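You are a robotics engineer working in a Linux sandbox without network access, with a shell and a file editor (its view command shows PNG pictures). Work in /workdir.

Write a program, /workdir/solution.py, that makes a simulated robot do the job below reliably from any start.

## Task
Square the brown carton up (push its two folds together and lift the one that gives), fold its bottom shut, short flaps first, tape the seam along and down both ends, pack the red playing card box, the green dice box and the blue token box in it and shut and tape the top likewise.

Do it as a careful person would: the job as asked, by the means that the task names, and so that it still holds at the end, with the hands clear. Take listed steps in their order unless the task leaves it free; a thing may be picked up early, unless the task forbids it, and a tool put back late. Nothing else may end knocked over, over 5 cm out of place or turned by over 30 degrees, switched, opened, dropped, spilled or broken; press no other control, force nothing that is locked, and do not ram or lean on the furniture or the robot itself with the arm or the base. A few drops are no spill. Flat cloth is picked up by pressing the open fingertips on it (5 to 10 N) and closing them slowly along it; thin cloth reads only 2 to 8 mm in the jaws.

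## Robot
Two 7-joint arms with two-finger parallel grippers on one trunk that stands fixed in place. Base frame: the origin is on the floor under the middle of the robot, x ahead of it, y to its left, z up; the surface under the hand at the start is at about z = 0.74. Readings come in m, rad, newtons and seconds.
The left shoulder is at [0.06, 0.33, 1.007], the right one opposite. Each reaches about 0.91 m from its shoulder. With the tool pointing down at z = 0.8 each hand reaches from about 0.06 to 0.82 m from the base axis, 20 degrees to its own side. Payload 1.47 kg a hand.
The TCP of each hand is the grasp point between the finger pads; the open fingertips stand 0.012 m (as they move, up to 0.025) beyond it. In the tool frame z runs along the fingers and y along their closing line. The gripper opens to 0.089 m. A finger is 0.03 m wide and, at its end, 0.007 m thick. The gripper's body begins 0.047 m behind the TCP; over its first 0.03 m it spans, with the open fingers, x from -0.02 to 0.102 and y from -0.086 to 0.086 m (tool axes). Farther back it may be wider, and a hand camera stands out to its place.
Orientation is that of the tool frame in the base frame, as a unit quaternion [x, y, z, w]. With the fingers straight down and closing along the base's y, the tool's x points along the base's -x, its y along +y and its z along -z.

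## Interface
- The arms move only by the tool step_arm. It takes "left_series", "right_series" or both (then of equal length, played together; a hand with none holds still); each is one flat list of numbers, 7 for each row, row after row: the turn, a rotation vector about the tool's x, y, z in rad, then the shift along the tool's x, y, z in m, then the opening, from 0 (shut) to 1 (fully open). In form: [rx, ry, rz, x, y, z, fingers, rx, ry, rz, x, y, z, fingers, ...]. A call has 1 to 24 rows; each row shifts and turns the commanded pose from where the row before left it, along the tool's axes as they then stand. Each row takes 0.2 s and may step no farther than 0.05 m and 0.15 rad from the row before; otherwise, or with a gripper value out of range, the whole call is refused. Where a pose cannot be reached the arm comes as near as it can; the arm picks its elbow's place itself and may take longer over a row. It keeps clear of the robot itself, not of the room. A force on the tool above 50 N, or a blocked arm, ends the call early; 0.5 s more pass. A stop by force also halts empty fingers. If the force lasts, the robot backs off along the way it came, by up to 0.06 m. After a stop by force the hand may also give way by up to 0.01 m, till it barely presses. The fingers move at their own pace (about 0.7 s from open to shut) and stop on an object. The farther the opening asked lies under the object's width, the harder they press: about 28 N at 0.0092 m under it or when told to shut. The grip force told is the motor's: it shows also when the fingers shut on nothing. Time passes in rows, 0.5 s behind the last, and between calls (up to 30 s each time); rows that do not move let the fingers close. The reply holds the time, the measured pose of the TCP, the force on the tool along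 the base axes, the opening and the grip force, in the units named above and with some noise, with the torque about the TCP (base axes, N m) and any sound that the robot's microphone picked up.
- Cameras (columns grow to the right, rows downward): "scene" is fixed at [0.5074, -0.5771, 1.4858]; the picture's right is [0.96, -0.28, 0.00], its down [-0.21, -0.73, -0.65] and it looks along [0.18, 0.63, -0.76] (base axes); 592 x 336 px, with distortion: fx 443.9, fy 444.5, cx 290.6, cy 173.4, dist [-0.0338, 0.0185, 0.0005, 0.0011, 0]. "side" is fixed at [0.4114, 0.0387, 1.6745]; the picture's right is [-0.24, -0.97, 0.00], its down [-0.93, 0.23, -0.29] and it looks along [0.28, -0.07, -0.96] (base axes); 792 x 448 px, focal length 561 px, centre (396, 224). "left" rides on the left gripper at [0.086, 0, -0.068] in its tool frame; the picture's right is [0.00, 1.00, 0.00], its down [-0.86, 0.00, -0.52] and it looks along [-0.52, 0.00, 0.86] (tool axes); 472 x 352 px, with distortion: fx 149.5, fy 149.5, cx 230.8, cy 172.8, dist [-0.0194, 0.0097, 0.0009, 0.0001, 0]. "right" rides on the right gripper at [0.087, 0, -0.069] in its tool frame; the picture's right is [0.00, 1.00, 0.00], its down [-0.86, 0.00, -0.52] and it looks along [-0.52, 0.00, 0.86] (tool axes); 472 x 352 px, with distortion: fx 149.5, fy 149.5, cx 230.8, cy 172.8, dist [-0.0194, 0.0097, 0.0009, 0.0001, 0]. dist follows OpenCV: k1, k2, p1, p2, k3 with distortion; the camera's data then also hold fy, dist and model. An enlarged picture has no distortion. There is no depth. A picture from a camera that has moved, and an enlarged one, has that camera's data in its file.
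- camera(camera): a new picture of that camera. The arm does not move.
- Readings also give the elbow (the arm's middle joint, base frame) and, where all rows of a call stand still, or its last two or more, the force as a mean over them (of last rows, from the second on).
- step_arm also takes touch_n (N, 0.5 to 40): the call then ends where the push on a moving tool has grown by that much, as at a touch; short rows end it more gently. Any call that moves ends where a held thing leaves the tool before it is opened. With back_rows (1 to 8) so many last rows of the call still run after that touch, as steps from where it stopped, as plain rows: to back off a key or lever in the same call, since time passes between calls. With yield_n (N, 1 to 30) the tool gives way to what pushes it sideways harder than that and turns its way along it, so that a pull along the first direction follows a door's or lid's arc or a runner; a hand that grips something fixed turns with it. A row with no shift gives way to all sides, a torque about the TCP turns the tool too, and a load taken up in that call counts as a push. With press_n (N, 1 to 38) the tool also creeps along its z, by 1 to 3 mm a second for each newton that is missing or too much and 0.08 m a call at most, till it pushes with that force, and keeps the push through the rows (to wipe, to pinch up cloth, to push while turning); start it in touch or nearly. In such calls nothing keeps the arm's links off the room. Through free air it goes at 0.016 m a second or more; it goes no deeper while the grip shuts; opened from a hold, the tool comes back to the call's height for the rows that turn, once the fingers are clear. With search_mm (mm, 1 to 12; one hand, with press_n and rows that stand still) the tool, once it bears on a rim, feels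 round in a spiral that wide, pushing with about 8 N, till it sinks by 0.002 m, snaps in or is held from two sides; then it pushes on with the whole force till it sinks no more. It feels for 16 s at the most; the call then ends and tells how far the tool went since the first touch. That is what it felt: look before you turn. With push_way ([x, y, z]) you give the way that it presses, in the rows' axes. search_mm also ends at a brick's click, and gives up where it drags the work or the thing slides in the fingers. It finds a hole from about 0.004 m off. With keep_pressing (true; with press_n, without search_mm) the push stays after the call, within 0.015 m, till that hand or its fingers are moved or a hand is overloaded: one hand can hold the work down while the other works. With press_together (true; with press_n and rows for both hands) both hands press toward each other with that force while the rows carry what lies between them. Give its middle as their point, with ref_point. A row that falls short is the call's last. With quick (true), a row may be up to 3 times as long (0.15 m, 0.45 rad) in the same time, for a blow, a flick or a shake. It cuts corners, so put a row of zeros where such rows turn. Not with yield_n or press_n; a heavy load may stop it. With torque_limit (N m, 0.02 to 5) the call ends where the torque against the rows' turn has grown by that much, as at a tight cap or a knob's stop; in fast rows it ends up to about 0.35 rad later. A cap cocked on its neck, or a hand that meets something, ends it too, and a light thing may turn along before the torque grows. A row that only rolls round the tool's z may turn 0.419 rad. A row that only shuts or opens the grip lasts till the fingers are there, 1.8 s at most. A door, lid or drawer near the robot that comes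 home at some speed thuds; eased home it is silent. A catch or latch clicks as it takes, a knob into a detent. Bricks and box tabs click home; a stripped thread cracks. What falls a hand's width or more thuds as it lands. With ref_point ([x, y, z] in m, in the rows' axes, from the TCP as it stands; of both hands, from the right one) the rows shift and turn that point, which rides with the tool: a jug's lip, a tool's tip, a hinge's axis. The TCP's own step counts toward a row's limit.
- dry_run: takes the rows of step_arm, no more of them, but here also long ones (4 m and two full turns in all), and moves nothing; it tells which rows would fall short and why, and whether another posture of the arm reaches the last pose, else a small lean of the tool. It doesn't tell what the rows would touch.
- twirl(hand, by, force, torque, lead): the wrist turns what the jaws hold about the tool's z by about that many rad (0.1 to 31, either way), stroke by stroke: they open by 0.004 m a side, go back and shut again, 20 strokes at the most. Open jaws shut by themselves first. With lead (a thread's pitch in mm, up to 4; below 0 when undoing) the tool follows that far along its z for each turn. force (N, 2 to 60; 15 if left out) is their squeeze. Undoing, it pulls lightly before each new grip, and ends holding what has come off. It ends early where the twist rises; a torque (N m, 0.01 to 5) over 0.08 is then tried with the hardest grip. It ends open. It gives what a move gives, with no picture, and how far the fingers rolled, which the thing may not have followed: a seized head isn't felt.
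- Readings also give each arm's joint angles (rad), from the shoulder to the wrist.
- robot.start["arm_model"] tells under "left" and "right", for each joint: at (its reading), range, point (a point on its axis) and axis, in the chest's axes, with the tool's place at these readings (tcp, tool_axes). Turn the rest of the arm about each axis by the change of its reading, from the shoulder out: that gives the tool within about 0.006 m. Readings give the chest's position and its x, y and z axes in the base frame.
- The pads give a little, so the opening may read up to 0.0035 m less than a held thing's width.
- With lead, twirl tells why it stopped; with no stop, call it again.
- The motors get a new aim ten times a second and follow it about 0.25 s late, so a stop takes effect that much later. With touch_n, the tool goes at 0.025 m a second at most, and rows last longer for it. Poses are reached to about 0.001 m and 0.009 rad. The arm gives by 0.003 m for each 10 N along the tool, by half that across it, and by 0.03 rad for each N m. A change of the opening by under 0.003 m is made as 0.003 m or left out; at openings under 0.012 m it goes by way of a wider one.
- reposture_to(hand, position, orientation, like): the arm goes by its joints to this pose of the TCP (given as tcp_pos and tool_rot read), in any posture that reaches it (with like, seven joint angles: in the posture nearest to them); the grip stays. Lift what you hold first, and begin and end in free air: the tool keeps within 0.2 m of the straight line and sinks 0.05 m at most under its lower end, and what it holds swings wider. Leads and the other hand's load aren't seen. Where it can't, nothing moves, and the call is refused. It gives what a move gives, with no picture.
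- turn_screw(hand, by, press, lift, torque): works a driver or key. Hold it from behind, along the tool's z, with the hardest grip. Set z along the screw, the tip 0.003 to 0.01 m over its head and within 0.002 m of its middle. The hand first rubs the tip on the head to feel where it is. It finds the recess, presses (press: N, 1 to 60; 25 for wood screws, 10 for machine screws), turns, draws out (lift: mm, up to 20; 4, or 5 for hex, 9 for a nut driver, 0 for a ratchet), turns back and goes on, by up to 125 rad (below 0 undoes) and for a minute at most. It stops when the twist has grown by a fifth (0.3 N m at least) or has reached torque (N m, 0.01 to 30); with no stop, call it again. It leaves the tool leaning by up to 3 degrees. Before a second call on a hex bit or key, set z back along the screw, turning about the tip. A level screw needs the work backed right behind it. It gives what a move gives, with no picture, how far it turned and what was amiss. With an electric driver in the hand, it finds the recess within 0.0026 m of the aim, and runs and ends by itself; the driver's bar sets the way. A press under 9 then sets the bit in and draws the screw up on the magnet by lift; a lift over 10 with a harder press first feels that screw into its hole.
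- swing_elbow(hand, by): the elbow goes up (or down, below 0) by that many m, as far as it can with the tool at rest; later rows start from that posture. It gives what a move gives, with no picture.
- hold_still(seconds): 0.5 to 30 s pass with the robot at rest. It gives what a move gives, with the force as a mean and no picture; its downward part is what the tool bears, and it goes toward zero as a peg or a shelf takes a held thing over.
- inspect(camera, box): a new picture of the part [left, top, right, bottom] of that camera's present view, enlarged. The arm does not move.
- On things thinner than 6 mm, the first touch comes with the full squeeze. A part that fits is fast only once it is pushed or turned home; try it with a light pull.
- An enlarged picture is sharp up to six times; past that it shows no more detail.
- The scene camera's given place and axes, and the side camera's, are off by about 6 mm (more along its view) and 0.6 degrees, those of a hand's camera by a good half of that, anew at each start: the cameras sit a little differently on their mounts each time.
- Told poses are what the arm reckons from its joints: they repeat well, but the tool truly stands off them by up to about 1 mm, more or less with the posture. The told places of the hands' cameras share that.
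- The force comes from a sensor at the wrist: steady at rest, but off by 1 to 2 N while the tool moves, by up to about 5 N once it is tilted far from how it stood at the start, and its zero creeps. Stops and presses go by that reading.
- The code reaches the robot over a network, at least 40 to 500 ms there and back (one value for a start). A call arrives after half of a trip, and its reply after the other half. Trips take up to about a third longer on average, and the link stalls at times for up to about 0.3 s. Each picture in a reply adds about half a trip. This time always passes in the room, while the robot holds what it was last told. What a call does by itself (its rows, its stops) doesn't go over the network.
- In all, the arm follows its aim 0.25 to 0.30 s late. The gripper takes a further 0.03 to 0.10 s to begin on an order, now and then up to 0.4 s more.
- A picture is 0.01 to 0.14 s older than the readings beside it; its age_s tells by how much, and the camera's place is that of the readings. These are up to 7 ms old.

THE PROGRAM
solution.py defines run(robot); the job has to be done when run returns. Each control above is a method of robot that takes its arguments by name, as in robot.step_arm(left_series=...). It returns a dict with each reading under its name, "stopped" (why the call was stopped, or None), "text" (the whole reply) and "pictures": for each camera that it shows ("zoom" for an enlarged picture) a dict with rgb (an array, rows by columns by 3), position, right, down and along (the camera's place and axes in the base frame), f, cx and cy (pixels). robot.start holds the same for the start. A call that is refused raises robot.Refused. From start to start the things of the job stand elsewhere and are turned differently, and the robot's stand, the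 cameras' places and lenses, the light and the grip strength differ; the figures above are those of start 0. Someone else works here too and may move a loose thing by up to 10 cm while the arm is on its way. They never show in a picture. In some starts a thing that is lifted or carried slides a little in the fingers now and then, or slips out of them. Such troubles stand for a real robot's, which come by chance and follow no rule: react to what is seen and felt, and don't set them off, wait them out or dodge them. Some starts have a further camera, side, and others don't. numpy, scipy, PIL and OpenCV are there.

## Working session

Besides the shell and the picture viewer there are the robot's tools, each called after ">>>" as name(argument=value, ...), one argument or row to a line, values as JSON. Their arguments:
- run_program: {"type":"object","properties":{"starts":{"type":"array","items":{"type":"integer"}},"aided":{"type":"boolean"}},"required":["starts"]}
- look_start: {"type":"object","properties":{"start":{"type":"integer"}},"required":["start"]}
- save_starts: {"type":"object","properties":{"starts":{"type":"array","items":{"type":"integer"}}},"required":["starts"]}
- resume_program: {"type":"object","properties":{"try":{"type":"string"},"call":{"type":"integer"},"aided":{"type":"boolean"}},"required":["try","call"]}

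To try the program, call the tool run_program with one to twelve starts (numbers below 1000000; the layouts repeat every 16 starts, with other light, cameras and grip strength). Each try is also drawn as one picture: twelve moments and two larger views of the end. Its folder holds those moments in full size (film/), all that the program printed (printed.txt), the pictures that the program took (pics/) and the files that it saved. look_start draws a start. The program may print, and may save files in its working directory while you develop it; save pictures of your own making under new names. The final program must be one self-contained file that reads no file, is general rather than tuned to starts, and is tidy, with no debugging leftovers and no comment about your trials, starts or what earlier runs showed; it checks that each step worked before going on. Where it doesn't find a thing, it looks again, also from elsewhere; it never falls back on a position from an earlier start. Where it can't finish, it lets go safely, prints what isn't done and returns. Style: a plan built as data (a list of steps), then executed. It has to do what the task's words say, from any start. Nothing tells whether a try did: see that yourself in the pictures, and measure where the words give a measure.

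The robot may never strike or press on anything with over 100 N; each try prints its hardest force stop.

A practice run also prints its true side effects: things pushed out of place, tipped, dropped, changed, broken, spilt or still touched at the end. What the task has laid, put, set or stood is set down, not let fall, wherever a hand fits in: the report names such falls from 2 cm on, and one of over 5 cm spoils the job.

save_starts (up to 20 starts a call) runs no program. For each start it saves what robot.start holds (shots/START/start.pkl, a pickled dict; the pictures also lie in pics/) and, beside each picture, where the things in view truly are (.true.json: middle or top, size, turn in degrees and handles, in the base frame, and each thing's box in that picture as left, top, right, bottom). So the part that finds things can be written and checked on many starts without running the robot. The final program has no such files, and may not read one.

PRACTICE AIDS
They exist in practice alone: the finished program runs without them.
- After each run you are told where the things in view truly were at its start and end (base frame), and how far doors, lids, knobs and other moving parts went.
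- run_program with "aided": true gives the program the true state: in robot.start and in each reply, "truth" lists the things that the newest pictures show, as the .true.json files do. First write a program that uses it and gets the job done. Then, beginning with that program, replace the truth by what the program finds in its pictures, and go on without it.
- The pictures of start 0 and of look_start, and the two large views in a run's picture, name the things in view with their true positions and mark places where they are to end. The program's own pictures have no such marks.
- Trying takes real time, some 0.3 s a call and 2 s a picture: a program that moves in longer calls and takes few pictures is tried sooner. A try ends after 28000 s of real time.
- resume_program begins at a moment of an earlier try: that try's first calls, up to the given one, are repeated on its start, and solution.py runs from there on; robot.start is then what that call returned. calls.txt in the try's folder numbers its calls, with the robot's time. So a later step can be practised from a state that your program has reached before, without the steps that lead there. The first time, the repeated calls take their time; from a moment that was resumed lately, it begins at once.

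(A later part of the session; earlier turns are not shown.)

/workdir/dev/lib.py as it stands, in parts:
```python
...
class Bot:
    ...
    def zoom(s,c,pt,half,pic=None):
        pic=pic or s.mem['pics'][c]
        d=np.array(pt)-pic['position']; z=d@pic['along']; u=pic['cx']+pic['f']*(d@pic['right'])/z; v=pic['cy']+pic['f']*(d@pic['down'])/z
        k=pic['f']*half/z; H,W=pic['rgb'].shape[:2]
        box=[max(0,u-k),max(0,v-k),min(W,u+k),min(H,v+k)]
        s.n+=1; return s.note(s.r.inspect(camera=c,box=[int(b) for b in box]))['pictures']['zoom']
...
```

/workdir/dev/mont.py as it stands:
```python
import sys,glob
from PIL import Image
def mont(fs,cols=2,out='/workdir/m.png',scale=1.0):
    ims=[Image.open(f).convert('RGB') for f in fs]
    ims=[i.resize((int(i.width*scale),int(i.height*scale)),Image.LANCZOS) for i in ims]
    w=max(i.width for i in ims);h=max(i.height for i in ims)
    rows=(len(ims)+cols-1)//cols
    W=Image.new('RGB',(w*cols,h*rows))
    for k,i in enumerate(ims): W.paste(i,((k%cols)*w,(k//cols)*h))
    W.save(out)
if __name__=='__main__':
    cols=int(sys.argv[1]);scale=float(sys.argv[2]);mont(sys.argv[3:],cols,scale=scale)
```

>>> run_program(
  starts=[96,97,98,99,100,101,102,103],
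)

```text
start 96: the program ran to its end; ended at 762 s after 421 calls; force stops 0; side effects: none; picture: runs/094_start96/film.png
truly, at the start (base frame, m): red playing card box middle [0.478, 0.166, 0.75], turned -72.0 degrees; brown carton inside top [0.633, -0.021, 0.813], turned -105.0 degrees; green dice box middle [0.481, 0.071, 0.758], turned -134.0 degrees; blue token box middle [0.679, 0.16, 0.756], turned -164.0 degrees; brown carton back bottom flap middle [0.557, -0.146, 0.751], turned to 0.0 degrees (shut 90.0, open 0.0); brown carton right bottom flap middle [0.553, -0.176, 0.744], turned to -0.0 degrees (shut 90.0, open 0.0); brown carton back wall middle [0.636, -0.167, 0.751], turned to 178.0 degrees (shut 90.0, open 0.0); brown carton right wall middle [0.628, -0.196, 0.744], turned to 2.0 degrees (shut 90.0, open 0.0); brown carton left bottom flap middle [0.605, 0.018, 0.748], turned to 0.0 degrees (shut 90.0, open 0.0); brown carton front bottom flap middle [0.593, -0.01, 0.742], turned to 0.0 degrees (shut 90.0, open 0.0); brown carton right top flap middle [0.703, -0.216, 0.744], turned to -0.0 degrees (shut 90.0, open 0.0); brown carton back top flap middle [0.714, -0.188, 0.751], turned to 0.0 degrees (shut 90.0, open 0.0); brown carton left wall middle [0.679, -0.002, 0.748], turned to 2.0 degrees (shut 90.0, open 0.0)
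truly, at the end (base frame, m): brown carton middle [0.586, -0.163, 0.787], turned -76.0 degrees; red playing card box middle [0.516, -0.178, 0.754], turned -76.0 degrees; brown carton inside top [0.517, -0.18, 0.748], turned -76.0 degrees; green dice box middle [0.481, -0.188, 0.782], turned 14.0 degrees; blue token box middle [0.547, -0.171, 0.779], turned 103.0 degrees; brown carton right top flap middle [0.533, -0.243, 0.829], turned to 90.1 degrees (shut 90.0, open 0.0); brown carton left top flap middle [0.5, -0.114, 0.829], turned to 90.1 degrees (shut 90.0, open 0.0); brown carton front top flap middle [0.552, -0.171, 0.833], turned to 90.3 degrees (shut 90.0, open 0.0); brown carton back top flap middle [0.481, -0.186, 0.833], turned to 90.3 degrees (shut 90.0, open 0.0); brown carton right wall middle [0.54, -0.277, 0.787], turned to 91.0 degrees (shut 90.0, open 0.0); brown carton left wall middle [0.492, -0.079, 0.787], turned to 91.0 degrees (shut 90.0, open 0.0); brown carton back wall middle [0.446, -0.194, 0.787], turned to 89.0 degrees (shut 90.0, open 0.0); brown carton right bottom flap middle [0.533, -0.243, 0.745], turned to 89.7 degrees (shut 90.0, open 0.0); brown carton left bottom flap middle [0.5, -0.114, 0.745], turned to 89.7 degrees (shut 90.0, open 0.0); red tape gun middle [0.665, -0.448, 0.769], turned 30.0 degrees; brown carton front bottom flap middle [0.552, -0.171, 0.742], turned to 90.0 degrees (shut 90.0, open 0.0)
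truly, parts that move: brown carton back bottom flap turns from 90 (shut) to 0 (open) degrees: 0 at the start, 0 to 90.3 on the way, 90 at the end; brown carton right bottom flap turns from 90 (shut) to 0 (open) degrees: -0 at the start, -0 to 166.1 on the way, 89.7 at the end; brown carton back wall turns from 90 (shut) to 0 (open) degrees: 178 at the start, 45.2 to 178 on the way, 89 at the end; brown carton right wall turns from 90 (shut) to 0 (open) degrees: 2 at the start, 2 to 134.8 on the way, 91 at the end; brown carton left bottom flap turns from 90 (shut) to 0 (open) degrees: 0 at the start, 0 to 164.4 on the way, 89.7 at the end; brown carton front bottom flap turns from 90 (shut) to 0 (open) degrees: 0 at the start, 0 to 90.4 on the way, 90 at the end; brown carton right top flap turns from 90 (shut) to 0 (open) degrees: -0 at the start, -0 to 163.5 on the way, 90.1 at the end; brown carton back top flap turns from 90 (shut) to 0 (open) degrees: 0 at the start, -101.1 to 90.4 on the way, 90.3 at the end
square the carton: a hand meets something beside the folds
The carton is packed and taped.

start 97: the program ran to its end; ended at 821 s after 399 calls; force stops 0; side effects: none; picture: runs/094_start97/film.png
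truly, at the start (base frame, m): brown carton middle [0.522, -0.137, 0.742], turned -77.0 degrees; red playing card box middle [0.492, 0.044, 0.75], turned 119.0 degrees; brown carton inside top [0.483, -0.146, 0.813], turned -77.0 degrees; green dice box middle [0.603, 0.045, 0.758], turned -63.0 degrees; blue token box middle [0.717, 0.154, 0.756], turned -128.0 degrees; brown carton back bottom flap middle [0.474, -0.291, 0.751], turned to 0.0 degrees (shut 90.0, open 0.0); brown carton right bottom flap middle [0.485, -0.32, 0.744], turned to -0.0 degrees (shut 90.0, open 0.0); brown carton front bottom flap middle [0.442, -0.155, 0.742], turned to 0.0 degrees (shut 90.0, open 0.0); brown carton left bottom flap middle [0.439, -0.125, 0.748], turned to 0.0 degrees (shut 90.0, open 0.0); brown carton left wall middle [0.515, -0.107, 0.748], turned to 2.0 degrees (shut 90.0, open 0.0); brown carton back wall middle [0.553, -0.273, 0.751], turned to 178.0 degrees (shut 90.0, open 0.0); brown carton left top flap middle [0.59, -0.09, 0.748], turned to 0.0 degrees (shut 90.0, open 0.0); brown carton right wall middle [0.56, -0.303, 0.744], turned to 2.0 degrees (shut 90.0, open 0.0); brown carton front top flap middle [0.601, -0.118, 0.742], turned to 0.0 degrees (shut 90.0, open 0.0); brown carton back top flap middle [0.633, -0.255, 0.751], turned to 0.0 degrees (shut 90.0, open 0.0); brown carton right top flap middle [0.636, -0.285, 0.744], turned to -0.0 degrees (shut 90.0, open 0.0)
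truly, at the end (base frame, m): brown carton middle [0.533, -0.182, 0.787], turned -69.0 degrees; red playing card box middle [0.465, -0.205, 0.753], turned -70.0 degrees; brown carton inside top [0.466, -0.207, 0.748], turned -69.0 degrees; green dice box middle [0.43, -0.219, 0.781], turned 111.0 degrees; blue token box middle [0.496, -0.194, 0.779], turned -69.0 degrees; brown carton right top flap middle [0.49, -0.266, 0.829], turned to 90.0 degrees (shut 90.0, open 0.0); brown carton left top flap middle [0.441, -0.143, 0.829], turned to 90.0 degrees (shut 90.0, open 0.0); brown carton front top flap middle [0.5, -0.194, 0.833], turned to 90.3 degrees (shut 90.0, open 0.0); brown carton back top flap middle [0.431, -0.215, 0.833], turned to 90.3 degrees (shut 90.0, open 0.0); brown carton right wall middle [0.501, -0.3, 0.787], turned to 91.7 degrees (shut 90.0, open 0.0); brown carton left wall middle [0.43, -0.109, 0.787], turned to 91.7 degrees (shut 90.0, open 0.0); brown carton back wall middle [0.397, -0.228, 0.787], turned to 88.3 degrees (shut 90.0, open 0.0); brown carton left bottom flap middle [0.441, -0.143, 0.745], turned to 89.7 degrees (shut 90.0, open 0.0); red tape gun middle [0.6, -0.493, 0.769], turned 10.0 degrees; brown carton front bottom flap middle [0.5, -0.194, 0.742], turned to 90.0 degrees (shut 90.0, open 0.0); brown carton back bottom flap middle [0.431, -0.215, 0.742], turned to 90.0 degrees (shut 90.0, open 0.0)
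truly, parts that move: brown carton back bottom flap turns from 90 (shut) to 0 (open) degrees: 0 at the start, 0 to 90.3 on the way, 90 at the end; brown carton right bottom flap turns from 90 (shut) to 0 (open) degrees: -0 at the start, -0 to 165.1 on the way, 89.7 at the end; brown carton front bottom flap turns from 90 (shut) to 0 (open) degrees: 0 at the start, 0 to 90.4 on the way, 90 at the end; brown carton left bottom flap turns from 90 (shut) to 0 (open) degrees: 0 at the start, 0 to 164.6 on the way, 89.7 at the end; brown carton left wall turns from 90 (shut) to 0 (open) degrees: 2 at the start, 2 to 134.9 on the way, 91.7 at the end; brown carton back wall turns from 90 (shut) to 0 (open) degrees: 178 at the start, 45.1 to 178 on the way, 88.3 at the end; brown carton left top flap turns from 90 (shut) to 0 (open) degrees: 0 at the start, 0 to 164.4 on the way, 90 at the end; brown carton right wall turns from 90 (shut) to 0 (open) degrees: 2 at the start, 2 to 134.9 on the way, 91.7 at the end
The carton is packed and taped.

start 98: the program ran to its end; ended at 901 s after 404 calls; force stops 0; side effects: none; picture: runs/094_start98/film.png
truly, at the start (base frame, m): brown carton middle [0.469, 0.0, 0.742], turned -71.0 degrees; red playing card box middle [0.653, 0.164, 0.75], turned 170.0 degrees; brown carton inside top [0.431, -0.013, 0.813], turned -71.0 degrees; green dice box middle [0.754, 0.114, 0.758], turned 84.0 degrees; blue token box middle [0.436, 0.17, 0.756], turned 110.0 degrees; brown carton back bottom flap middle [0.437, -0.159, 0.751], turned to 0.0 degrees (shut 90.0, open 0.0); brown carton right bottom flap middle [0.451, -0.186, 0.744], turned to -0.0 degrees (shut 90.0, open 0.0); brown carton back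 wall middle [0.514, -0.132, 0.751], turned to 178.0 degrees (shut 90.0, open 0.0); brown carton right wall middle [0.524, -0.161, 0.744], turned to 2.0 degrees (shut 90.0, open 0.0); brown carton left wall middle [0.459, 0.029, 0.748], turned to 2.0 degrees (shut 90.0, open 0.0); brown carton front bottom flap middle [0.392, -0.026, 0.742], turned to 0.0 degrees (shut 90.0, open 0.0); brown carton left top flap middle [0.532, 0.054, 0.748], turned to 0.0 degrees (shut 90.0, open 0.0); brown carton back top flap middle [0.591, -0.105, 0.751], turned to 0.0 degrees (shut 90.0, open 0.0); brown carton right top flap middle [0.597, -0.135, 0.744], turned to -0.0 degrees (shut 90.0, open 0.0); brown carton left bottom flap middle [0.386, 0.003, 0.748], turned to 0.0 degrees (shut 90.0, open 0.0); brown carton front top flap middle [0.545, 0.027, 0.742], turned to 0.0 degrees (shut 90.0, open 0.0)
truly, at the end (base frame, m): brown carton middle [0.56, -0.116, 0.787], turned -69.0 degrees; red playing card box middle [0.49, -0.14, 0.753], turned 110.0 degrees; brown carton inside top [0.493, -0.142, 0.748], turned -69.0 degrees; green dice box middle [0.454, -0.155, 0.781], turned -70.0 degrees; blue token box middle [0.521, -0.13, 0.779], turned 111.0 degrees; brown carton right top flap middle [0.516, -0.202, 0.829], turned to 90.2 degrees (shut 90.0, open 0.0); brown carton left top flap middle [0.468, -0.079, 0.829], turned to 90.1 degrees (shut 90.0, open 0.0); brown carton front top flap middle [0.526, -0.129, 0.833], turned to 90.3 degrees (shut 90.0, open 0.0); brown carton back top flap middle [0.458, -0.151, 0.833], turned to 90.3 degrees (shut 90.0, open 0.0); brown carton right wall middle [0.528, -0.236, 0.787], turned to 91.4 degrees (shut 90.0, open 0.0);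 brown carton left wall middle [0.456, -0.045, 0.787], turned to 91.4 degrees (shut 90.0, open 0.0); brown carton back wall middle [0.424, -0.164, 0.787], turned to 88.6 degrees (shut 90.0, open 0.0); brown carton left bottom flap middle [0.468, -0.079, 0.745], turned to 89.7 degrees (shut 90.0, open 0.0); brown carton front bottom flap middle [0.526, -0.129, 0.742], turned to 90.0 degrees (shut 90.0, open 0.0); brown carton back bottom flap middle [0.458, -0.151, 0.742], turned to 90.0 degrees (shut 90.0, open 0.0); red tape gun middle [0.755, -0.397, 0.769], turned 25.0 degrees
truly, parts that move: brown carton back bottom flap turns from 90 (shut) to 0 (open) degrees: 0 at the start, 0 to 90.3 on the way, 90 at the end; brown carton right bottom flap turns from 90 (shut) to 0 (open) degrees: -0 at the start, -0 to 168.6 on the way, 89.7 at the end; brown carton back wall turns from 90 (shut) to 0 (open) degrees: 178 at the start, 45 to 178 on the way, 88.6 at the end; brown carton right wall turns from 90 (shut) to 0 (open) degrees: 2 at the start, 2 to 135 on the way, 91.4 at the end; brown carton left wall turns from 90 (shut) to 0 (open) degrees: 2 at the start, 2 to 135 on the way, 91.4 at the end; brown carton front bottom flap turns from 90 (shut) to 0 (open) degrees: 0 at the start, 0 to 90.4 on the way, 90 at the end; brown carton left top flap turns from 90 (shut) to 0 (open) degrees: 0 at the start, 0 to 164.7 on the way, 90.1 at the end; brown carton back top flap turns from 90 (shut) to 0 (open) degrees: 0 at the start, -102 to 90.4 on the way, 90.3 at the end
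The carton is packed and taped.

start 99: the program ran to its end; ended at 991 s after 472 calls; force stops 0; side effects: none; picture: runs/094_start99/film.png
truly, at the start (base frame, m): brown carton middle [0.447, -0.315, 0.742], turned -99.0 degrees; red playing card box middle [0.49, -0.076, 0.75], turned -160.0 degrees; brown carton inside top [0.408, -0.308, 0.813], turned -99.0 degrees; green dice box middle [0.712, -0.181, 0.758], turned 62.0 degrees; blue token box middle [0.642, -0.091, 0.756], turned -127.0 degrees; brown carton back bottom flap middle [0.344, -0.439, 0.751], turned to 0.0 degrees (shut 90.0, open 0.0); brown carton back wall middle [0.424, -0.453, 0.751], turned to 178.0 degrees (shut 90.0, open 0.0); brown carton back top flap middle [0.505, -0.466, 0.751], turned to 0.0 degrees (shut 90.0, open 0.0); brown carton front bottom flap middle [0.367, -0.301, 0.742], turned to 0.0 degrees (shut 90.0, open 0.0); brown carton left bottom flap middle [0.376, -0.272, 0.748], turned to 0.0 degrees (shut 90.0, open 0.0); red tape gun middle [0.505, -0.681, 0.769], turned -8.0 degrees; brown carton left wall middle [0.452, -0.285, 0.748], turned to 2.0 degrees (shut 90.0, open 0.0); brown carton front top flap middle [0.528, -0.328, 0.742], turned to 0.0 degrees (shut 90.0, open 0.0); brown carton left top flap middle [0.529, -0.297, 0.748], turned to 0.0 degrees (shut 90.0, open 0.0)
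truly, at the end (base frame, m): brown carton middle [0.532, -0.264, 0.787], turned -76.0 degrees; red playing card box middle [0.462, -0.279, 0.754], turned 103.0 degrees; brown carton inside top [0.463, -0.281, 0.748], turned -76.0 degrees; green dice box middle [0.429, -0.287, 0.782], turned -76.0 degrees; blue token box middle [0.494, -0.272, 0.779], turned 103.0 degrees; brown carton right top flap middle [0.478, -0.343, 0.829], turned to 90.5 degrees (shut 90.0, open 0.0); brown carton left top flap middle [0.446, -0.215, 0.829], turned to 90.3 degrees (shut 90.0, open 0.0); brown carton front top flap middle [0.498, -0.272, 0.833], turned to 90.4 degrees (shut 90.0, open 0.0); brown carton back top flap middle [0.427, -0.286, 0.833], turned to 90.3 degrees (shut 90.0, open 0.0); brown carton right wall middle [0.486, -0.378, 0.787], turned to 91.2 degrees (shut 90.0, open 0.0); brown carton left wall middle [0.438, -0.18, 0.787], turned to 91.2 degrees (shut 90.0, open 0.0); brown carton back wall middle [0.392, -0.295, 0.787], turned to 88.8 degrees (shut 90.0, open 0.0); brown carton left bottom flap middle [0.446, -0.215, 0.745], turned to 89.7 degrees (shut 90.0, open 0.0); brown carton front bottom flap middle [0.498, -0.272, 0.742], turned to 90.0 degrees (shut 90.0, open 0.0); brown carton back bottom flap middle [0.427, -0.286, 0.742], turned to 90.0 degrees (shut 90.0, open 0.0); red tape gun middle [0.518, -0.686, 0.769], turned -7.0 degrees
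truly, parts that move: brown carton back bottom flap turns from 90 (shut) to 0 (open) degrees: 0 at the start, 0 to 90.4 on the way, 90 at the end; brown carton back wall turns from 90 (shut) to 0 (open) degrees: 178 at the start, 45.2 to 178 on the way, 88.8 at the end; brown carton back top flap turns from 90 (shut) to 0 (open) degrees: 0 at the start, -100.2 to 90.4 on the way, 90.3 at the end; brown carton front bottom flap turns from 90 (shut) to 0 (open) degrees: 0 at the start, 0 to 90.4 on the way, 90 at the end; brown carton left bottom flap turns from 90 (shut) to 0 (open) degrees: 0 at the start, 0 to 165.3 on the way, 89.7 at the end; brown carton left wall turns from 90 (shut) to 0 (open) degrees: 2 at the start, 2 to 134.8 on the way, 91.2 at the end; brown carton front top flap turns from 90 (shut) to 0 (open) degrees: 0 at the start, -102.6 to 90.4 on the way, 90.4 at the end; brown carton left top flap turns from 90 (shut) to 0 (open) degrees: 0 at the start, 0 to 165.4 on the way, 90.3 at the end
put the gun back for good: the tape gun meets something on its way down
put the gun back for good: the tape gun's handle is not between the fingers
put the gun back for good: the tape gun's handle is not between the fingers
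The carton is packed and taped.

start 100: the program ran to its end; ended at 731 s after 410 calls; force stops 0; side effects: none; picture: runs/094_start100/film.png
truly, at the start (base frame, m): brown carton middle [0.502, -0.102, 0.742], turned -89.0 degrees; red playing card box middle [0.506, 0.102, 0.75], turned -150.0 degrees; brown carton inside top [0.462, -0.102, 0.813], turned -89.0 degrees; green dice box middle [0.649, 0.081, 0.758], turned -76.0 degrees; blue token box middle [0.764, 0.019, 0.756], turned -145.0 degrees; brown carton back wall middle [0.503, -0.242, 0.751], turned to 178.0 degrees (shut 90.0, open 0.0); red tape gun middle [0.535, -0.432, 0.769], turned 11.0 degrees; brown carton back top flap middle [0.585, -0.241, 0.751], turned to 0.0 degrees (shut 90.0, open 0.0); brown carton back bottom flap middle [0.422, -0.243, 0.751], turned to 0.0 degrees (shut 90.0, open 0.0); brown carton front top flap middle [0.583, -0.101, 0.742], turned to 0.0 degrees (shut 90.0, open 0.0); brown carton front bottom flap middle [0.42, -0.103, 0.742], turned to 0.0 degrees (shut 90.0, open 0.0); brown carton left wall middle [0.501, -0.072, 0.748], turned to 2.0 degrees (shut 90.0, open 0.0); leaflet middle [0.818, -0.299, 0.873], turned -88.0 degrees; brown carton left top flap middle [0.579, -0.071, 0.748], turned to 0.0 degrees (shut 90.0, open 0.0); brown carton left bottom flap middle [0.424, -0.073, 0.748], turned to 0.0 degrees (shut 90.0, open 0.0); valve spool middle [0.498, -0.665, 0.764], turned -89.0 degrees
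truly, at the end (base frame, m): brown carton middle [0.534, -0.132, 0.787], turned -72.0 degrees; red playing card box middle [0.466, -0.152, 0.753], turned -72.0 degrees; brown carton inside top [0.466, -0.154, 0.748], turned -72.0 degrees; green dice box middle [0.429, -0.164, 0.781], turned 108.0 degrees; blue token box middle [0.488, -0.144, 0.779], turned -72.0 degrees; brown carton right top flap middle [0.487, -0.215, 0.829], turned to 90.0 degrees (shut 90.0, open 0.0); brown carton left top flap middle [0.444, -0.09, 0.829], turned to 90.0 degrees (shut 90.0, open 0.0); brown carton front top flap middle [0.501, -0.143, 0.833], turned to 90.3 degrees (shut 90.0, open 0.0); brown carton back top flap middle [0.431, -0.162, 0.833], turned to 90.3 degrees (shut 90.0, open 0.0); brown carton right wall middle [0.497, -0.249, 0.787], turned to 91.4 degrees (shut 90.0, open 0.0); brown carton left wall middle [0.434, -0.056, 0.787], turned to 91.4 degrees (shut 90.0, open 0.0); brown carton back wall middle [0.397, -0.173, 0.787], turned to 88.6 degrees (shut 90.0, open 0.0); red tape gun middle [0.534, -0.431, 0.769], turned 10.0 degrees; brown carton left bottom flap middle [0.444, -0.09, 0.745], turned to 89.7 degrees (shut 90.0, open 0.0); brown carton front bottom flap middle [0.501, -0.143, 0.742], turned to 90.0 degrees (shut 90.0, open 0.0); brown carton back bottom flap middle [0.431, -0.162, 0.742], turned to 90.0 degrees (shut 90.0, open 0.0)
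truly, parts that move: brown carton back wall turns from 90 (shut) to 0 (open) degrees: 178 at the start, 45.3 to 178 on the way, 88.6 at the end; brown carton back top flap turns from 90 (shut) to 0 (open) degrees: 0 at the start, -100.5 to 90.4 on the way, 90.3 at the end; brown carton back bottom flap turns from 90 (shut) to 0 (open) degrees: 0 at the start, 0 to 90.3 on the way, 90 at the end; brown carton front top flap turns from 90 (shut) to 0 (open) degrees: 0 at the start, -101.9 to 90.3 on the way, 90.3 at the end; brown carton front bottom flap turns from 90 (shut) to 0 (open) degrees: 0 at the start, 0 to 90.4 on the way, 90 at the end; brown carton left wall turns from 90 (shut) to 0 (open) degrees: 2 at the start, 2 to 134.7 on the way, 91.4 at the end; brown carton left top flap turns from 90 (shut) to 0 (open) degrees: 0 at the start, 0 to 166.9 on the way, 90 at the end; brown carton left bottom flap turns from 90 (shut) to 0 (open) degrees: 0 at the start, 0 to 167.1 on the way, 89.7 at the end
The carton is packed and taped.

start 101: the program ran to its end; ended at 955 s after 496 calls; force stops 0; side effects: none; picture: runs/094_start101/film.png
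truly, at the start (base frame, m): red playing card box middle [0.519, -0.109, 0.75], turned -139.0 degrees; brown carton inside top [0.5, -0.324, 0.813], turned -139.0 degrees; green dice box middle [0.617, -0.168, 0.758], turned 142.0 degrees; blue token box middle [0.71, -0.186, 0.756], turned 94.0 degrees; brown carton back wall middle [0.421, -0.446, 0.751], turned to 178.0 degrees (shut 90.0, open 0.0); brown carton back top flap middle [0.474, -0.508, 0.751], turned to 0.0 degrees (shut 90.0, open 0.0); brown carton right wall middle [0.398, -0.466, 0.744], turned to 2.0 degrees (shut 90.0, open 0.0); brown carton right top flap middle [0.449, -0.524, 0.744], turned to -0.0 degrees (shut 90.0, open 0.0); brown carton back bottom flap middle [0.367, -0.385, 0.751], turned to 0.0 degrees (shut 90.0, open 0.0); brown carton right bottom flap middle [0.347, -0.408, 0.744], turned to -0.0 degrees (shut 90.0, open 0.0); red tape gun middle [0.488, -0.652, 0.769], turned 1.0 degrees; brown carton front top flap middle [0.58, -0.416, 0.742], turned to 0.0 degrees (shut 90.0, open 0.0); brown carton left wall middle [0.549, -0.335, 0.748], turned to 2.0 degrees (shut 90.0, open 0.0); brown carton front bottom flap middle [0.473, -0.293, 0.742], turned to 0.0 degrees (shut 90.0, open 0.0); brown carton left top flap middle [0.6, -0.393, 0.748], turned to 0.0 degrees (shut 90.0, open 0.0); brown carton left bottom flap middle [0.498, -0.276, 0.748], turned to 0.0 degrees (shut 90.0, open 0.0)
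truly, at the end (base frame, m): brown carton middle [0.54, -0.307, 0.787], turned -84.0 degrees; red playing card box middle [0.469, -0.315, 0.753], turned 96.0 degrees; brown carton inside top [0.469, -0.315, 0.748], turned -84.0 degrees; green dice box middle [0.433, -0.318, 0.781], turned 96.0 degrees; blue token box middle [0.499, -0.311, 0.779], turned 96.0 degrees; brown carton right top flap middle [0.476, -0.381, 0.829], turned to 90.0 degrees (shut 90.0, open 0.0); brown carton left top flap middle [0.461, -0.249, 0.829], turned to 90.0 degrees (shut 90.0, open 0.0); brown carton back top flap middle [0.433, -0.319, 0.833], turned to 90.3 degrees (shut 90.0, open 0.0); brown carton front top flap middle [0.504, -0.311, 0.833], turned to 90.3 degrees (shut 90.0, open 0.0); brown carton right wall middle [0.479, -0.416, 0.787], turned to 89.8 degrees (shut 90.0, open 0.0); brown carton left wall middle [0.457, -0.214, 0.787], turned to 89.8 degrees (shut 90.0, open 0.0); brown carton back wall middle [0.397, -0.323, 0.787], turned to 90.2 degrees (shut 90.0, open 0.0); brown carton left bottom flap middle [0.461, -0.249, 0.745], turned to 89.7 degrees (shut 90.0, open 0.0); red tape gun middle [0.487, -0.655, 0.769], turned 3.0 degrees; brown carton back bottom flap middle [0.433, -0.319, 0.742], turned to 90.0 degrees (shut 90.0, open 0.0); brown carton front bottom flap middle [0.504, -0.311, 0.742], turned to 90.0 degrees (shut 90.0, open 0.0)
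truly, parts that move: brown carton back wall turns from 90 (shut) to 0 (open) degrees: 178 at the start, 45.1 to 178 on the way, 90.2 at the end; brown carton back top flap turns from 90 (shut) to 0 (open) degrees: 0 at the start, -98.3 to 90.4 on the way, 90.3 at the end; brown carton right wall turns from 90 (shut) to 0 (open) degrees: 2 at the start, 2 to 134.9 on the way, 89.8 at the end; brown carton right top flap turns from 90 (shut) to 0 (open) degrees: -0 at the start, -0 to 166.8 on the way, 90 at the end; brown carton back bottom flap turns from 90 (shut) to 0 (open) degrees: 0 at the start, 0 to 90.3 on the way, 90 at the end; brown carton right bottom flap turns from 90 (shut) to 0 (open) degrees: -0 at the start, -0 to 166.4 on the way, 89.7 at the end; brown carton front top flap turns from 90 (shut) to 0 (open) degrees: 0 at the start, -103.7 to 90.3 on the way, 90.3 at the end; brown carton left wall turns from 90 (shut) to 0 (open) degrees: 2 at the start, 2 to 134.9 on the way, 89.8 at the end
tape the bottom: the roller does not bear on the carton
tape the bottom: the tape gun has slid in the fingers
tape the bottom: the carton is not where it was
The carton is packed and taped.

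start 102: the program ran to its end; ended at 932 s after 480 calls; force stops 0; side effects: none; picture: runs/094_start102/film.png
truly, at the start (base frame, m): brown carton middle [0.464, -0.304, 0.742], turned -119.0 degrees; red playing card box middle [0.38, -0.046, 0.75], turned -79.0 degrees; brown carton inside top [0.429, -0.285, 0.813], turned -119.0 degrees; green dice box middle [0.524, -0.08, 0.758], turned -114.0 degrees; blue token box middle [0.695, -0.054, 0.756], turned 115.0 degrees; brown carton back top flap middle [0.468, -0.466, 0.751], turned to 0.0 degrees (shut 90.0, open 0.0); brown carton back wall middle [0.397, -0.427, 0.751], turned to 178.0 degrees (shut 90.0, open 0.0); brown carton right wall middle [0.382, -0.454, 0.744], turned to 2.0 degrees (shut 90.0, open 0.0); brown carton front top flap middle [0.535, -0.343, 0.742], turned to 0.0 degrees (shut 90.0, open 0.0); brown carton back bottom flap middle [0.326, -0.388, 0.751], turned to 0.0 degrees (shut 90.0, open 0.0); brown carton left top flap middle [0.546, -0.315, 0.748], turned to 0.0 degrees (shut 90.0, open 0.0); brown carton left wall middle [0.479, -0.278, 0.748], turned to 2.0 degrees (shut 90.0, open 0.0); red tape gun middle [0.53, -0.634, 0.769], turned 13.0 degrees; brown carton front bottom flap middle [0.393, -0.265, 0.742], turned to 0.0 degrees (shut 90.0, open 0.0); brown carton left bottom flap middle [0.411, -0.241, 0.748], turned to 0.0 degrees (shut 90.0, open 0.0); faucet lever middle [0.517, -0.794, 0.771], turned -94.0 degrees
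truly, at the end (base frame, m): brown carton middle [0.543, -0.259, 0.787], turned -77.0 degrees; red playing card box middle [0.472, -0.274, 0.753], turned 103.0 degrees; brown carton inside top [0.473, -0.276, 0.748], turned -77.0 degrees; green dice box middle [0.435, -0.283, 0.781], turned -167.0 degrees; blue token box middle [0.504, -0.267, 0.779], turned 103.0 degrees; brown carton right top flap middle [0.489, -0.337, 0.829], turned to 90.0 degrees (shut 90.0, open 0.0); brown carton left top flap middle [0.456, -0.209, 0.829], turned to 90.0 degrees (shut 90.0, open 0.0); brown carton front top flap middle [0.508, -0.267, 0.833], turned to 90.3 degrees (shut 90.0, open 0.0); brown carton back top flap middle [0.437, -0.279, 0.833], turned to 90.3 degrees (shut 90.0, open 0.0); brown carton right wall middle [0.496, -0.372, 0.787], turned to 91.9 degrees (shut 90.0, open 0.0); brown carton left wall middle [0.449, -0.174, 0.787], turned to 91.9 degrees (shut 90.0, open 0.0); brown carton back wall middle [0.402, -0.288, 0.787], turned to 88.2 degrees (shut 90.0, open 0.0); brown carton left bottom flap middle [0.456, -0.209, 0.745], turned to 89.7 degrees (shut 90.0, open 0.0); brown carton front bottom flap middle [0.508, -0.267, 0.742], turned to 90.0 degrees (shut 90.0, open 0.0); brown carton back bottom flap middle [0.437, -0.279, 0.742], turned to 90.0 degrees (shut 90.0, open 0.0); red tape gun middle [0.531, -0.635, 0.769], turned 13.0 degrees
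truly, parts that move: brown carton back top flap turns from 90 (shut) to 0 (open) degrees: 0 at the start, -100.5 to 90.4 on the way, 90.3 at the end; brown carton back wall turns from 90 (shut) to 0 (open) degrees: 178 at the start, 45 to 178 on the way, 88.2 at the end; brown carton right wall turns from 90 (shut) to 0 (open) degrees: 2 at the start, 2 to 135 on the way, 91.9 at the end; brown carton front top flap turns from 90 (shut) to 0 (open) degrees: 0 at the start, -104.4 to 90.3 on the way, 90.3 at the end; brown carton back bottom flap turns from 90 (shut) to 0 (open) degrees: 0 at the start, 0 to 90.3 on the way, 90 at the end; brown carton left top flap turns from 90 (shut) to 0 (open) degrees: 0 at the start, 0 to 165.3 on the way, 90 at the end; brown carton left wall turns from 90 (shut) to 0 (open) degrees: 2 at the start, 2 to 135 on the way, 91.9 at the end; brown carton front bottom flap turns from 90 (shut) to 0 (open) degrees: 0 at the start, 0 to 90.4 on the way, 90 at the end
tape the top: the roller does not bear on the carton
tape the top: the tape gun has slid in the fingers
The carton is packed and taped.

start 103: the program ran to its end; ended at 1106 s after 482 calls; force stops 0; side effects: none; picture: runs/094_start103/film.png
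truly, at the start (base frame, m): brown carton middle [0.555, -0.326, 0.742], turned -104.0 degrees; red playing card box middle [0.376, -0.234, 0.75], turned 163.0 degrees; brown carton inside top [0.517, -0.316, 0.813], turned -104.0 degrees; green dice box middle [0.509, -0.161, 0.758], turned 175.0 degrees; blue token box middle [0.622, -0.101, 0.756], turned -142.0 degrees; brown carton back bottom flap middle [0.441, -0.441, 0.751], turned to 0.0 degrees (shut 90.0, open 0.0); brown carton right bottom flap middle [0.438, -0.471, 0.744], turned to -0.0 degrees (shut 90.0, open 0.0); brown carton back wall middle [0.52, -0.462, 0.751], turned to 178.0 degrees (shut 90.0, open 0.0); red tape gun middle [0.401, -0.65, 0.769], turned 0.0 degrees; brown carton back top flap middle [0.599, -0.482, 0.751], turned to 0.0 degrees (shut 90.0, open 0.0); brown carton front bottom flap middle [0.476, -0.306, 0.742], turned to 0.0 degrees (shut 90.0, open 0.0); brown carton left bottom flap middle [0.487, -0.278, 0.748], turned to 0.0 degrees (shut 90.0, open 0.0); brown carton left wall middle [0.562, -0.297, 0.748], turned to 2.0 degrees (shut 90.0, open 0.0); brown carton front top flap middle [0.634, -0.346, 0.742], turned to 0.0 degrees (shut 90.0, open 0.0); brown carton left top flap middle [0.637, -0.316, 0.748], turned to 0.0 degrees (shut 90.0, open 0.0); leaflet middle [0.771, -0.557, 0.873], turned -101.0 degrees
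truly, at the end (base frame, m): brown carton middle [0.528, -0.27, 0.787], turned -76.0 degrees; red playing card box middle [0.459, -0.285, 0.753], turned 104.0 degrees; brown carton inside top [0.459, -0.288, 0.748], turned -76.0 degrees; green dice box middle [0.422, -0.295, 0.781], turned 104.0 degrees; blue token box middle [0.489, -0.278, 0.779], turned 104.0 degrees; brown carton right top flap middle [0.475, -0.35, 0.829], turned to 90.0 degrees (shut 90.0, open 0.0); brown carton left top flap middle [0.441, -0.222, 0.829], turned to 90.0 degrees (shut 90.0, open 0.0); brown carton front top flap middle [0.494, -0.279, 0.833], turned to 90.3 degrees (shut 90.0, open 0.0); brown carton back top flap middle [0.423, -0.292, 0.833], turned to 90.3 degrees (shut 90.0, open 0.0); brown carton right wall middle [0.483, -0.384, 0.787], turned to 91.6 degrees (shut 90.0, open 0.0); brown carton left wall middle [0.433, -0.187, 0.787], turned to 91.6 degrees (shut 90.0, open 0.0); brown carton back wall middle [0.388, -0.301, 0.787], turned to 88.4 degrees (shut 90.0, open 0.0); brown carton left bottom flap middle [0.441, -0.222, 0.745], turned to 89.7 degrees (shut 90.0, open 0.0); brown carton front bottom flap middle [0.494, -0.279, 0.742], turned to 90.0 degrees (shut 90.0, open 0.0); brown carton back bottom flap middle [0.423, -0.292, 0.742], turned to 90.0 degrees (shut 90.0, open 0.0); red tape gun middle [0.411, -0.652, 0.769], turned -1.0 degrees
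truly, parts that move: brown carton back bottom flap turns from 90 (shut) to 0 (open) degrees: 0 at the start, 0 to 90.3 on the way, 90 at the end; brown carton right bottom flap turns from 90 (shut) to 0 (open) degrees: -0 at the start, -0 to 166.6 on the way, 89.7 at the end; brown carton back wall turns from 90 (shut) to 0 (open) degrees: 178 at the start, 45 to 178 on the way, 88.4 at the end; brown carton back top flap turns from 90 (shut) to 0 (open) degrees: 0 at the start, -101 to 90.4 on the way, 90.3 at the end; brown carton front bottom flap turns from 90 (shut) to 0 (open) degrees: 0 at the start, 0 to 90.4 on the way, 90 at the end; brown carton left bottom flap turns from 90 (shut) to 0 (open) degrees: 0 at the start, 0 to 165.8 on the way, 89.7 at the end; brown carton left wall turns from 90 (shut) to 0 (open) degrees: 2 at the start, 2 to 135 on the way, 91.6 at the end; brown carton front top flap turns from 90 (shut) to 0 (open) degrees: 0 at the start, -102.2 to 90.3 on the way, 90.3 at the end
pack the green dice box: the green dice box is not between the fingers
put the gun back for good: the tape gun's handle is not between the fingers
The carton is packed and taped.
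```

```bash
cd /workdir/dev; cat seams.py; python seams.py 094 0.48
```

```text
"""seams.py RUNNO -> m.png: per start the program's last look at the bottom seam (2 pictures) and the top seam (2 pictures)"""
import sys,glob,re
from mont import mont
out=[]
for d in sorted(glob.glob('/workdir/runs/%s_*'%sys.argv[1]),key=lambda d:int(d.split('start')[1])):
    calls=[l.split() for l in open(d+'/calls.txt')]; pics=sorted(glob.glob(d+'/pics/*zoom.png'),key=lambda f:int(re.findall(r'(\d+)_zoom',f)[0]))
    k=run=0; ends=[]
    for c in calls+[['0','0','s','x']]:
        if c[3]=='inspect': k+=1; run+=1; t=float(c[1])
        else:
            if run==4 and t>230: ends.append((k,t))
            run=0
    print(d.split('/')[-1],k,len(pics),ends)
    for k,_ in (ends[0],ends[-1]): out+=pics[k-2:k]
mont(out,4,scale=float(sys.argv[2]) if len(sys.argv)>2 else .5)
094_start96 122 122 [(70, 366.8), (122, 760.4)]
094_start97 109 109 [(57, 381.0), (109, 819.2)]
094_start98 113 113 [(51, 282.8), (60, 414.7), (113, 898.5)]
094_start99 125 125 [(58, 353.5), (125, 989.4)]
094_start100 110 110 [(58, 331.5), (110, 729.5)]
094_start101 133 133 [(81, 507.6), (133, 952.6)]
094_start102 130 130 [(57, 354.9), (119, 814.7), (130, 929.4)]
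094_start103 121 121 [(60, 459.9), (121, 1103.9)]
```

View /workdir/m.png

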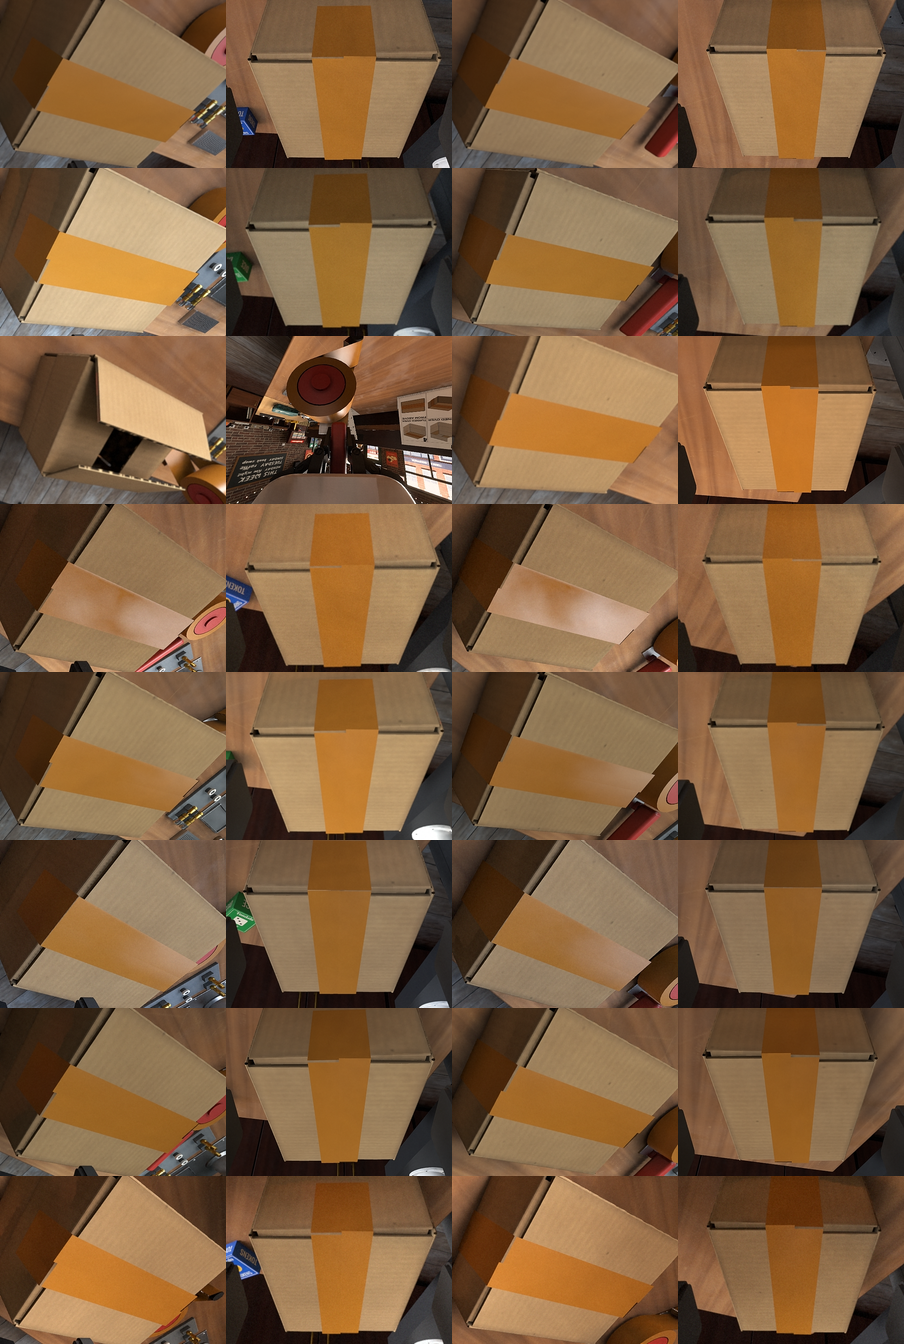

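```bash
cd /workdir/dev; cat mont.py; cat > idx.py <<'E'
"""idx.py RUN t0 t1 -> list pictures between times; montage"""
import sys,glob,re
from mont import mont
d='/workdir/runs/'+sys.argv[1]; t0,t1=map(float,sys.argv[2:4])
calls=[l.split() for l in open(d+'/calls.txt')]; pics=sorted(glob.glob(d+'/pics/*zoom.png'),key=lambda f:int(re.findall(r'(\d+)_zoom',f)[0]))
ins=[c for c in calls if c[3]=='inspect']; out=[]
for c,p in zip(ins,pics):
    if t0<=float(c[1])<=t1: out.append(p); print(c[0],c[1],p.split('/')[-1],end=' | ')
mont(out,int(sys.argv[4]) if len(sys.argv)>4 else 5,scale=float(sys.argv[5]) if len(sys.argv)>5 else .5)
E
python idx.py 094_start98 413 415 2 .5; cp ../m.png ../m1.png; echo; python idx.py 094_start102 660 880 5 .5; cp ../m.png ../m2.png; echo;  awk '$2>660 && $2<830' ../runs/094_start102/calls.txt | awk '{printf "%s:%s:%s ",$1,$2,substr($4,1,4)}'
```

```text
import sys,glob
from PIL import Image
def mont(fs,cols=2,out='/workdir/m.png',scale=1.0):
    ims=[Image.open(f).convert('RGB') for f in fs]
    ims=[i.resize((int(i.width*scale),int(i.height*scale)),Image.LANCZOS) for i in ims]
    w=max(i.width for i in ims);h=max(i.height for i in ims)
    rows=(len(ims)+cols-1)//cols
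    W=Image.new('RGB',(w*cols,h*rows))
    for k,i in enumerate(ims): W.paste(i,((k%cols)*w,(k//cols)*h))
    W.save(out)
if __name__=='__main__':
    cols=int(sys.argv[1]);scale=float(sys.argv[2]);mont(sys.argv[3:],cols,scale=scale)
184 413.0 221_zoom.png | 185 414.0 222_zoom.png | 186 414.7 223_zoom.png | 
343 675.2 391_zoom.png | 344 675.7 392_zoom.png | 348 682.9 396_zoom.png | 375 734.1 424_zoom.png | 376 734.5 425_zoom.png | 377 735.4 426_zoom.png | 378 735.9 427_zoom.png | 379 736.8 428_zoom.png | 384 747.5 434_zoom.png | 390 761.7 440_zoom.png | 395 771.6 445_zoom.png | 396 772.8 446_zoom.png | 399 778.0 449_zoom.png | 400 778.3 450_zoom.png | 401 783.6 451_zoom.png | 404 791.0 455_zoom.png | 406 793.3 457_zoom.png | 414 812.9 465_zoom.png | 415 813.3 466_zoom.png | 416 814.3 467_zoom.png | 417 814.7 468_zoom.png | 421 821.8 472_zoom.png | 422 822.2 473_zoom.png | 423 823.0 474_zoom.png | 
336:660.1:step 337:662.8:step 338:668.3:step 339:669.5:step 340:671.7:repo 341:673.4:step 342:675.1:step 343:675.2:insp 344:675.7:insp 345:678.2:step 346:681.1:repo 347:682.7:step 348:682.9:insp 349:684.7:step 350:688.3:step 351:689.8:step 352:691.4:step 353:692.6:step 354:695.1:step 355:697.1:step 356:698.4:step 357:700.5:step 358:702.6:step 359:704.0:step 360:705.1:step 361:706.4:step 362:707.6:step 363:708.9:step 364:710.2:step 365:711.4:step 366:712.9:step 367:715.0:step 368:716.4:step 369:717.7:step 370:720.8:step 371:723.5:step 372:725.8:repo 373:729.3:step 374:733.9:step 375:734.1:insp 376:734.5:insp 377:735.4:insp 378:735.9:insp 379:736.8:insp 380:739.1:step 381:741.0:step 382:746.5:step 383:747.4:step 384:747.5:insp 385:754.0:step 386:756.2:step 387:757.5:step 388:758.8:step 389:761.6:step 390:761.7:insp 391:764.5:step 392:768.1:step 393:769.2:step 394:771.5:step 395:771.6:insp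 396:772.8:insp 397:775.1:step 398:777.9:step 399:778.0:insp 400:778.3:insp 401:783.6:insp 402:789.4:step 403:790.8:step 404:791.0:insp 405:793.1:step 406:793.3:insp 407:797.8:step 408:799.1:step 409:801.7:step 410:807.2:step 411:808.1:step 412:810.1:step 413:812.8:step 414:812.9:insp 415:813.3:insp 416:814.3:insp 417:814.7:insp 418:817.0:step 419:819.9:repo 420:821.6:step 421:821.8:insp 422:822.2:insp 423:823.0:insp 424:824.8:step 425:828.2:step 426:829.7:step 
```

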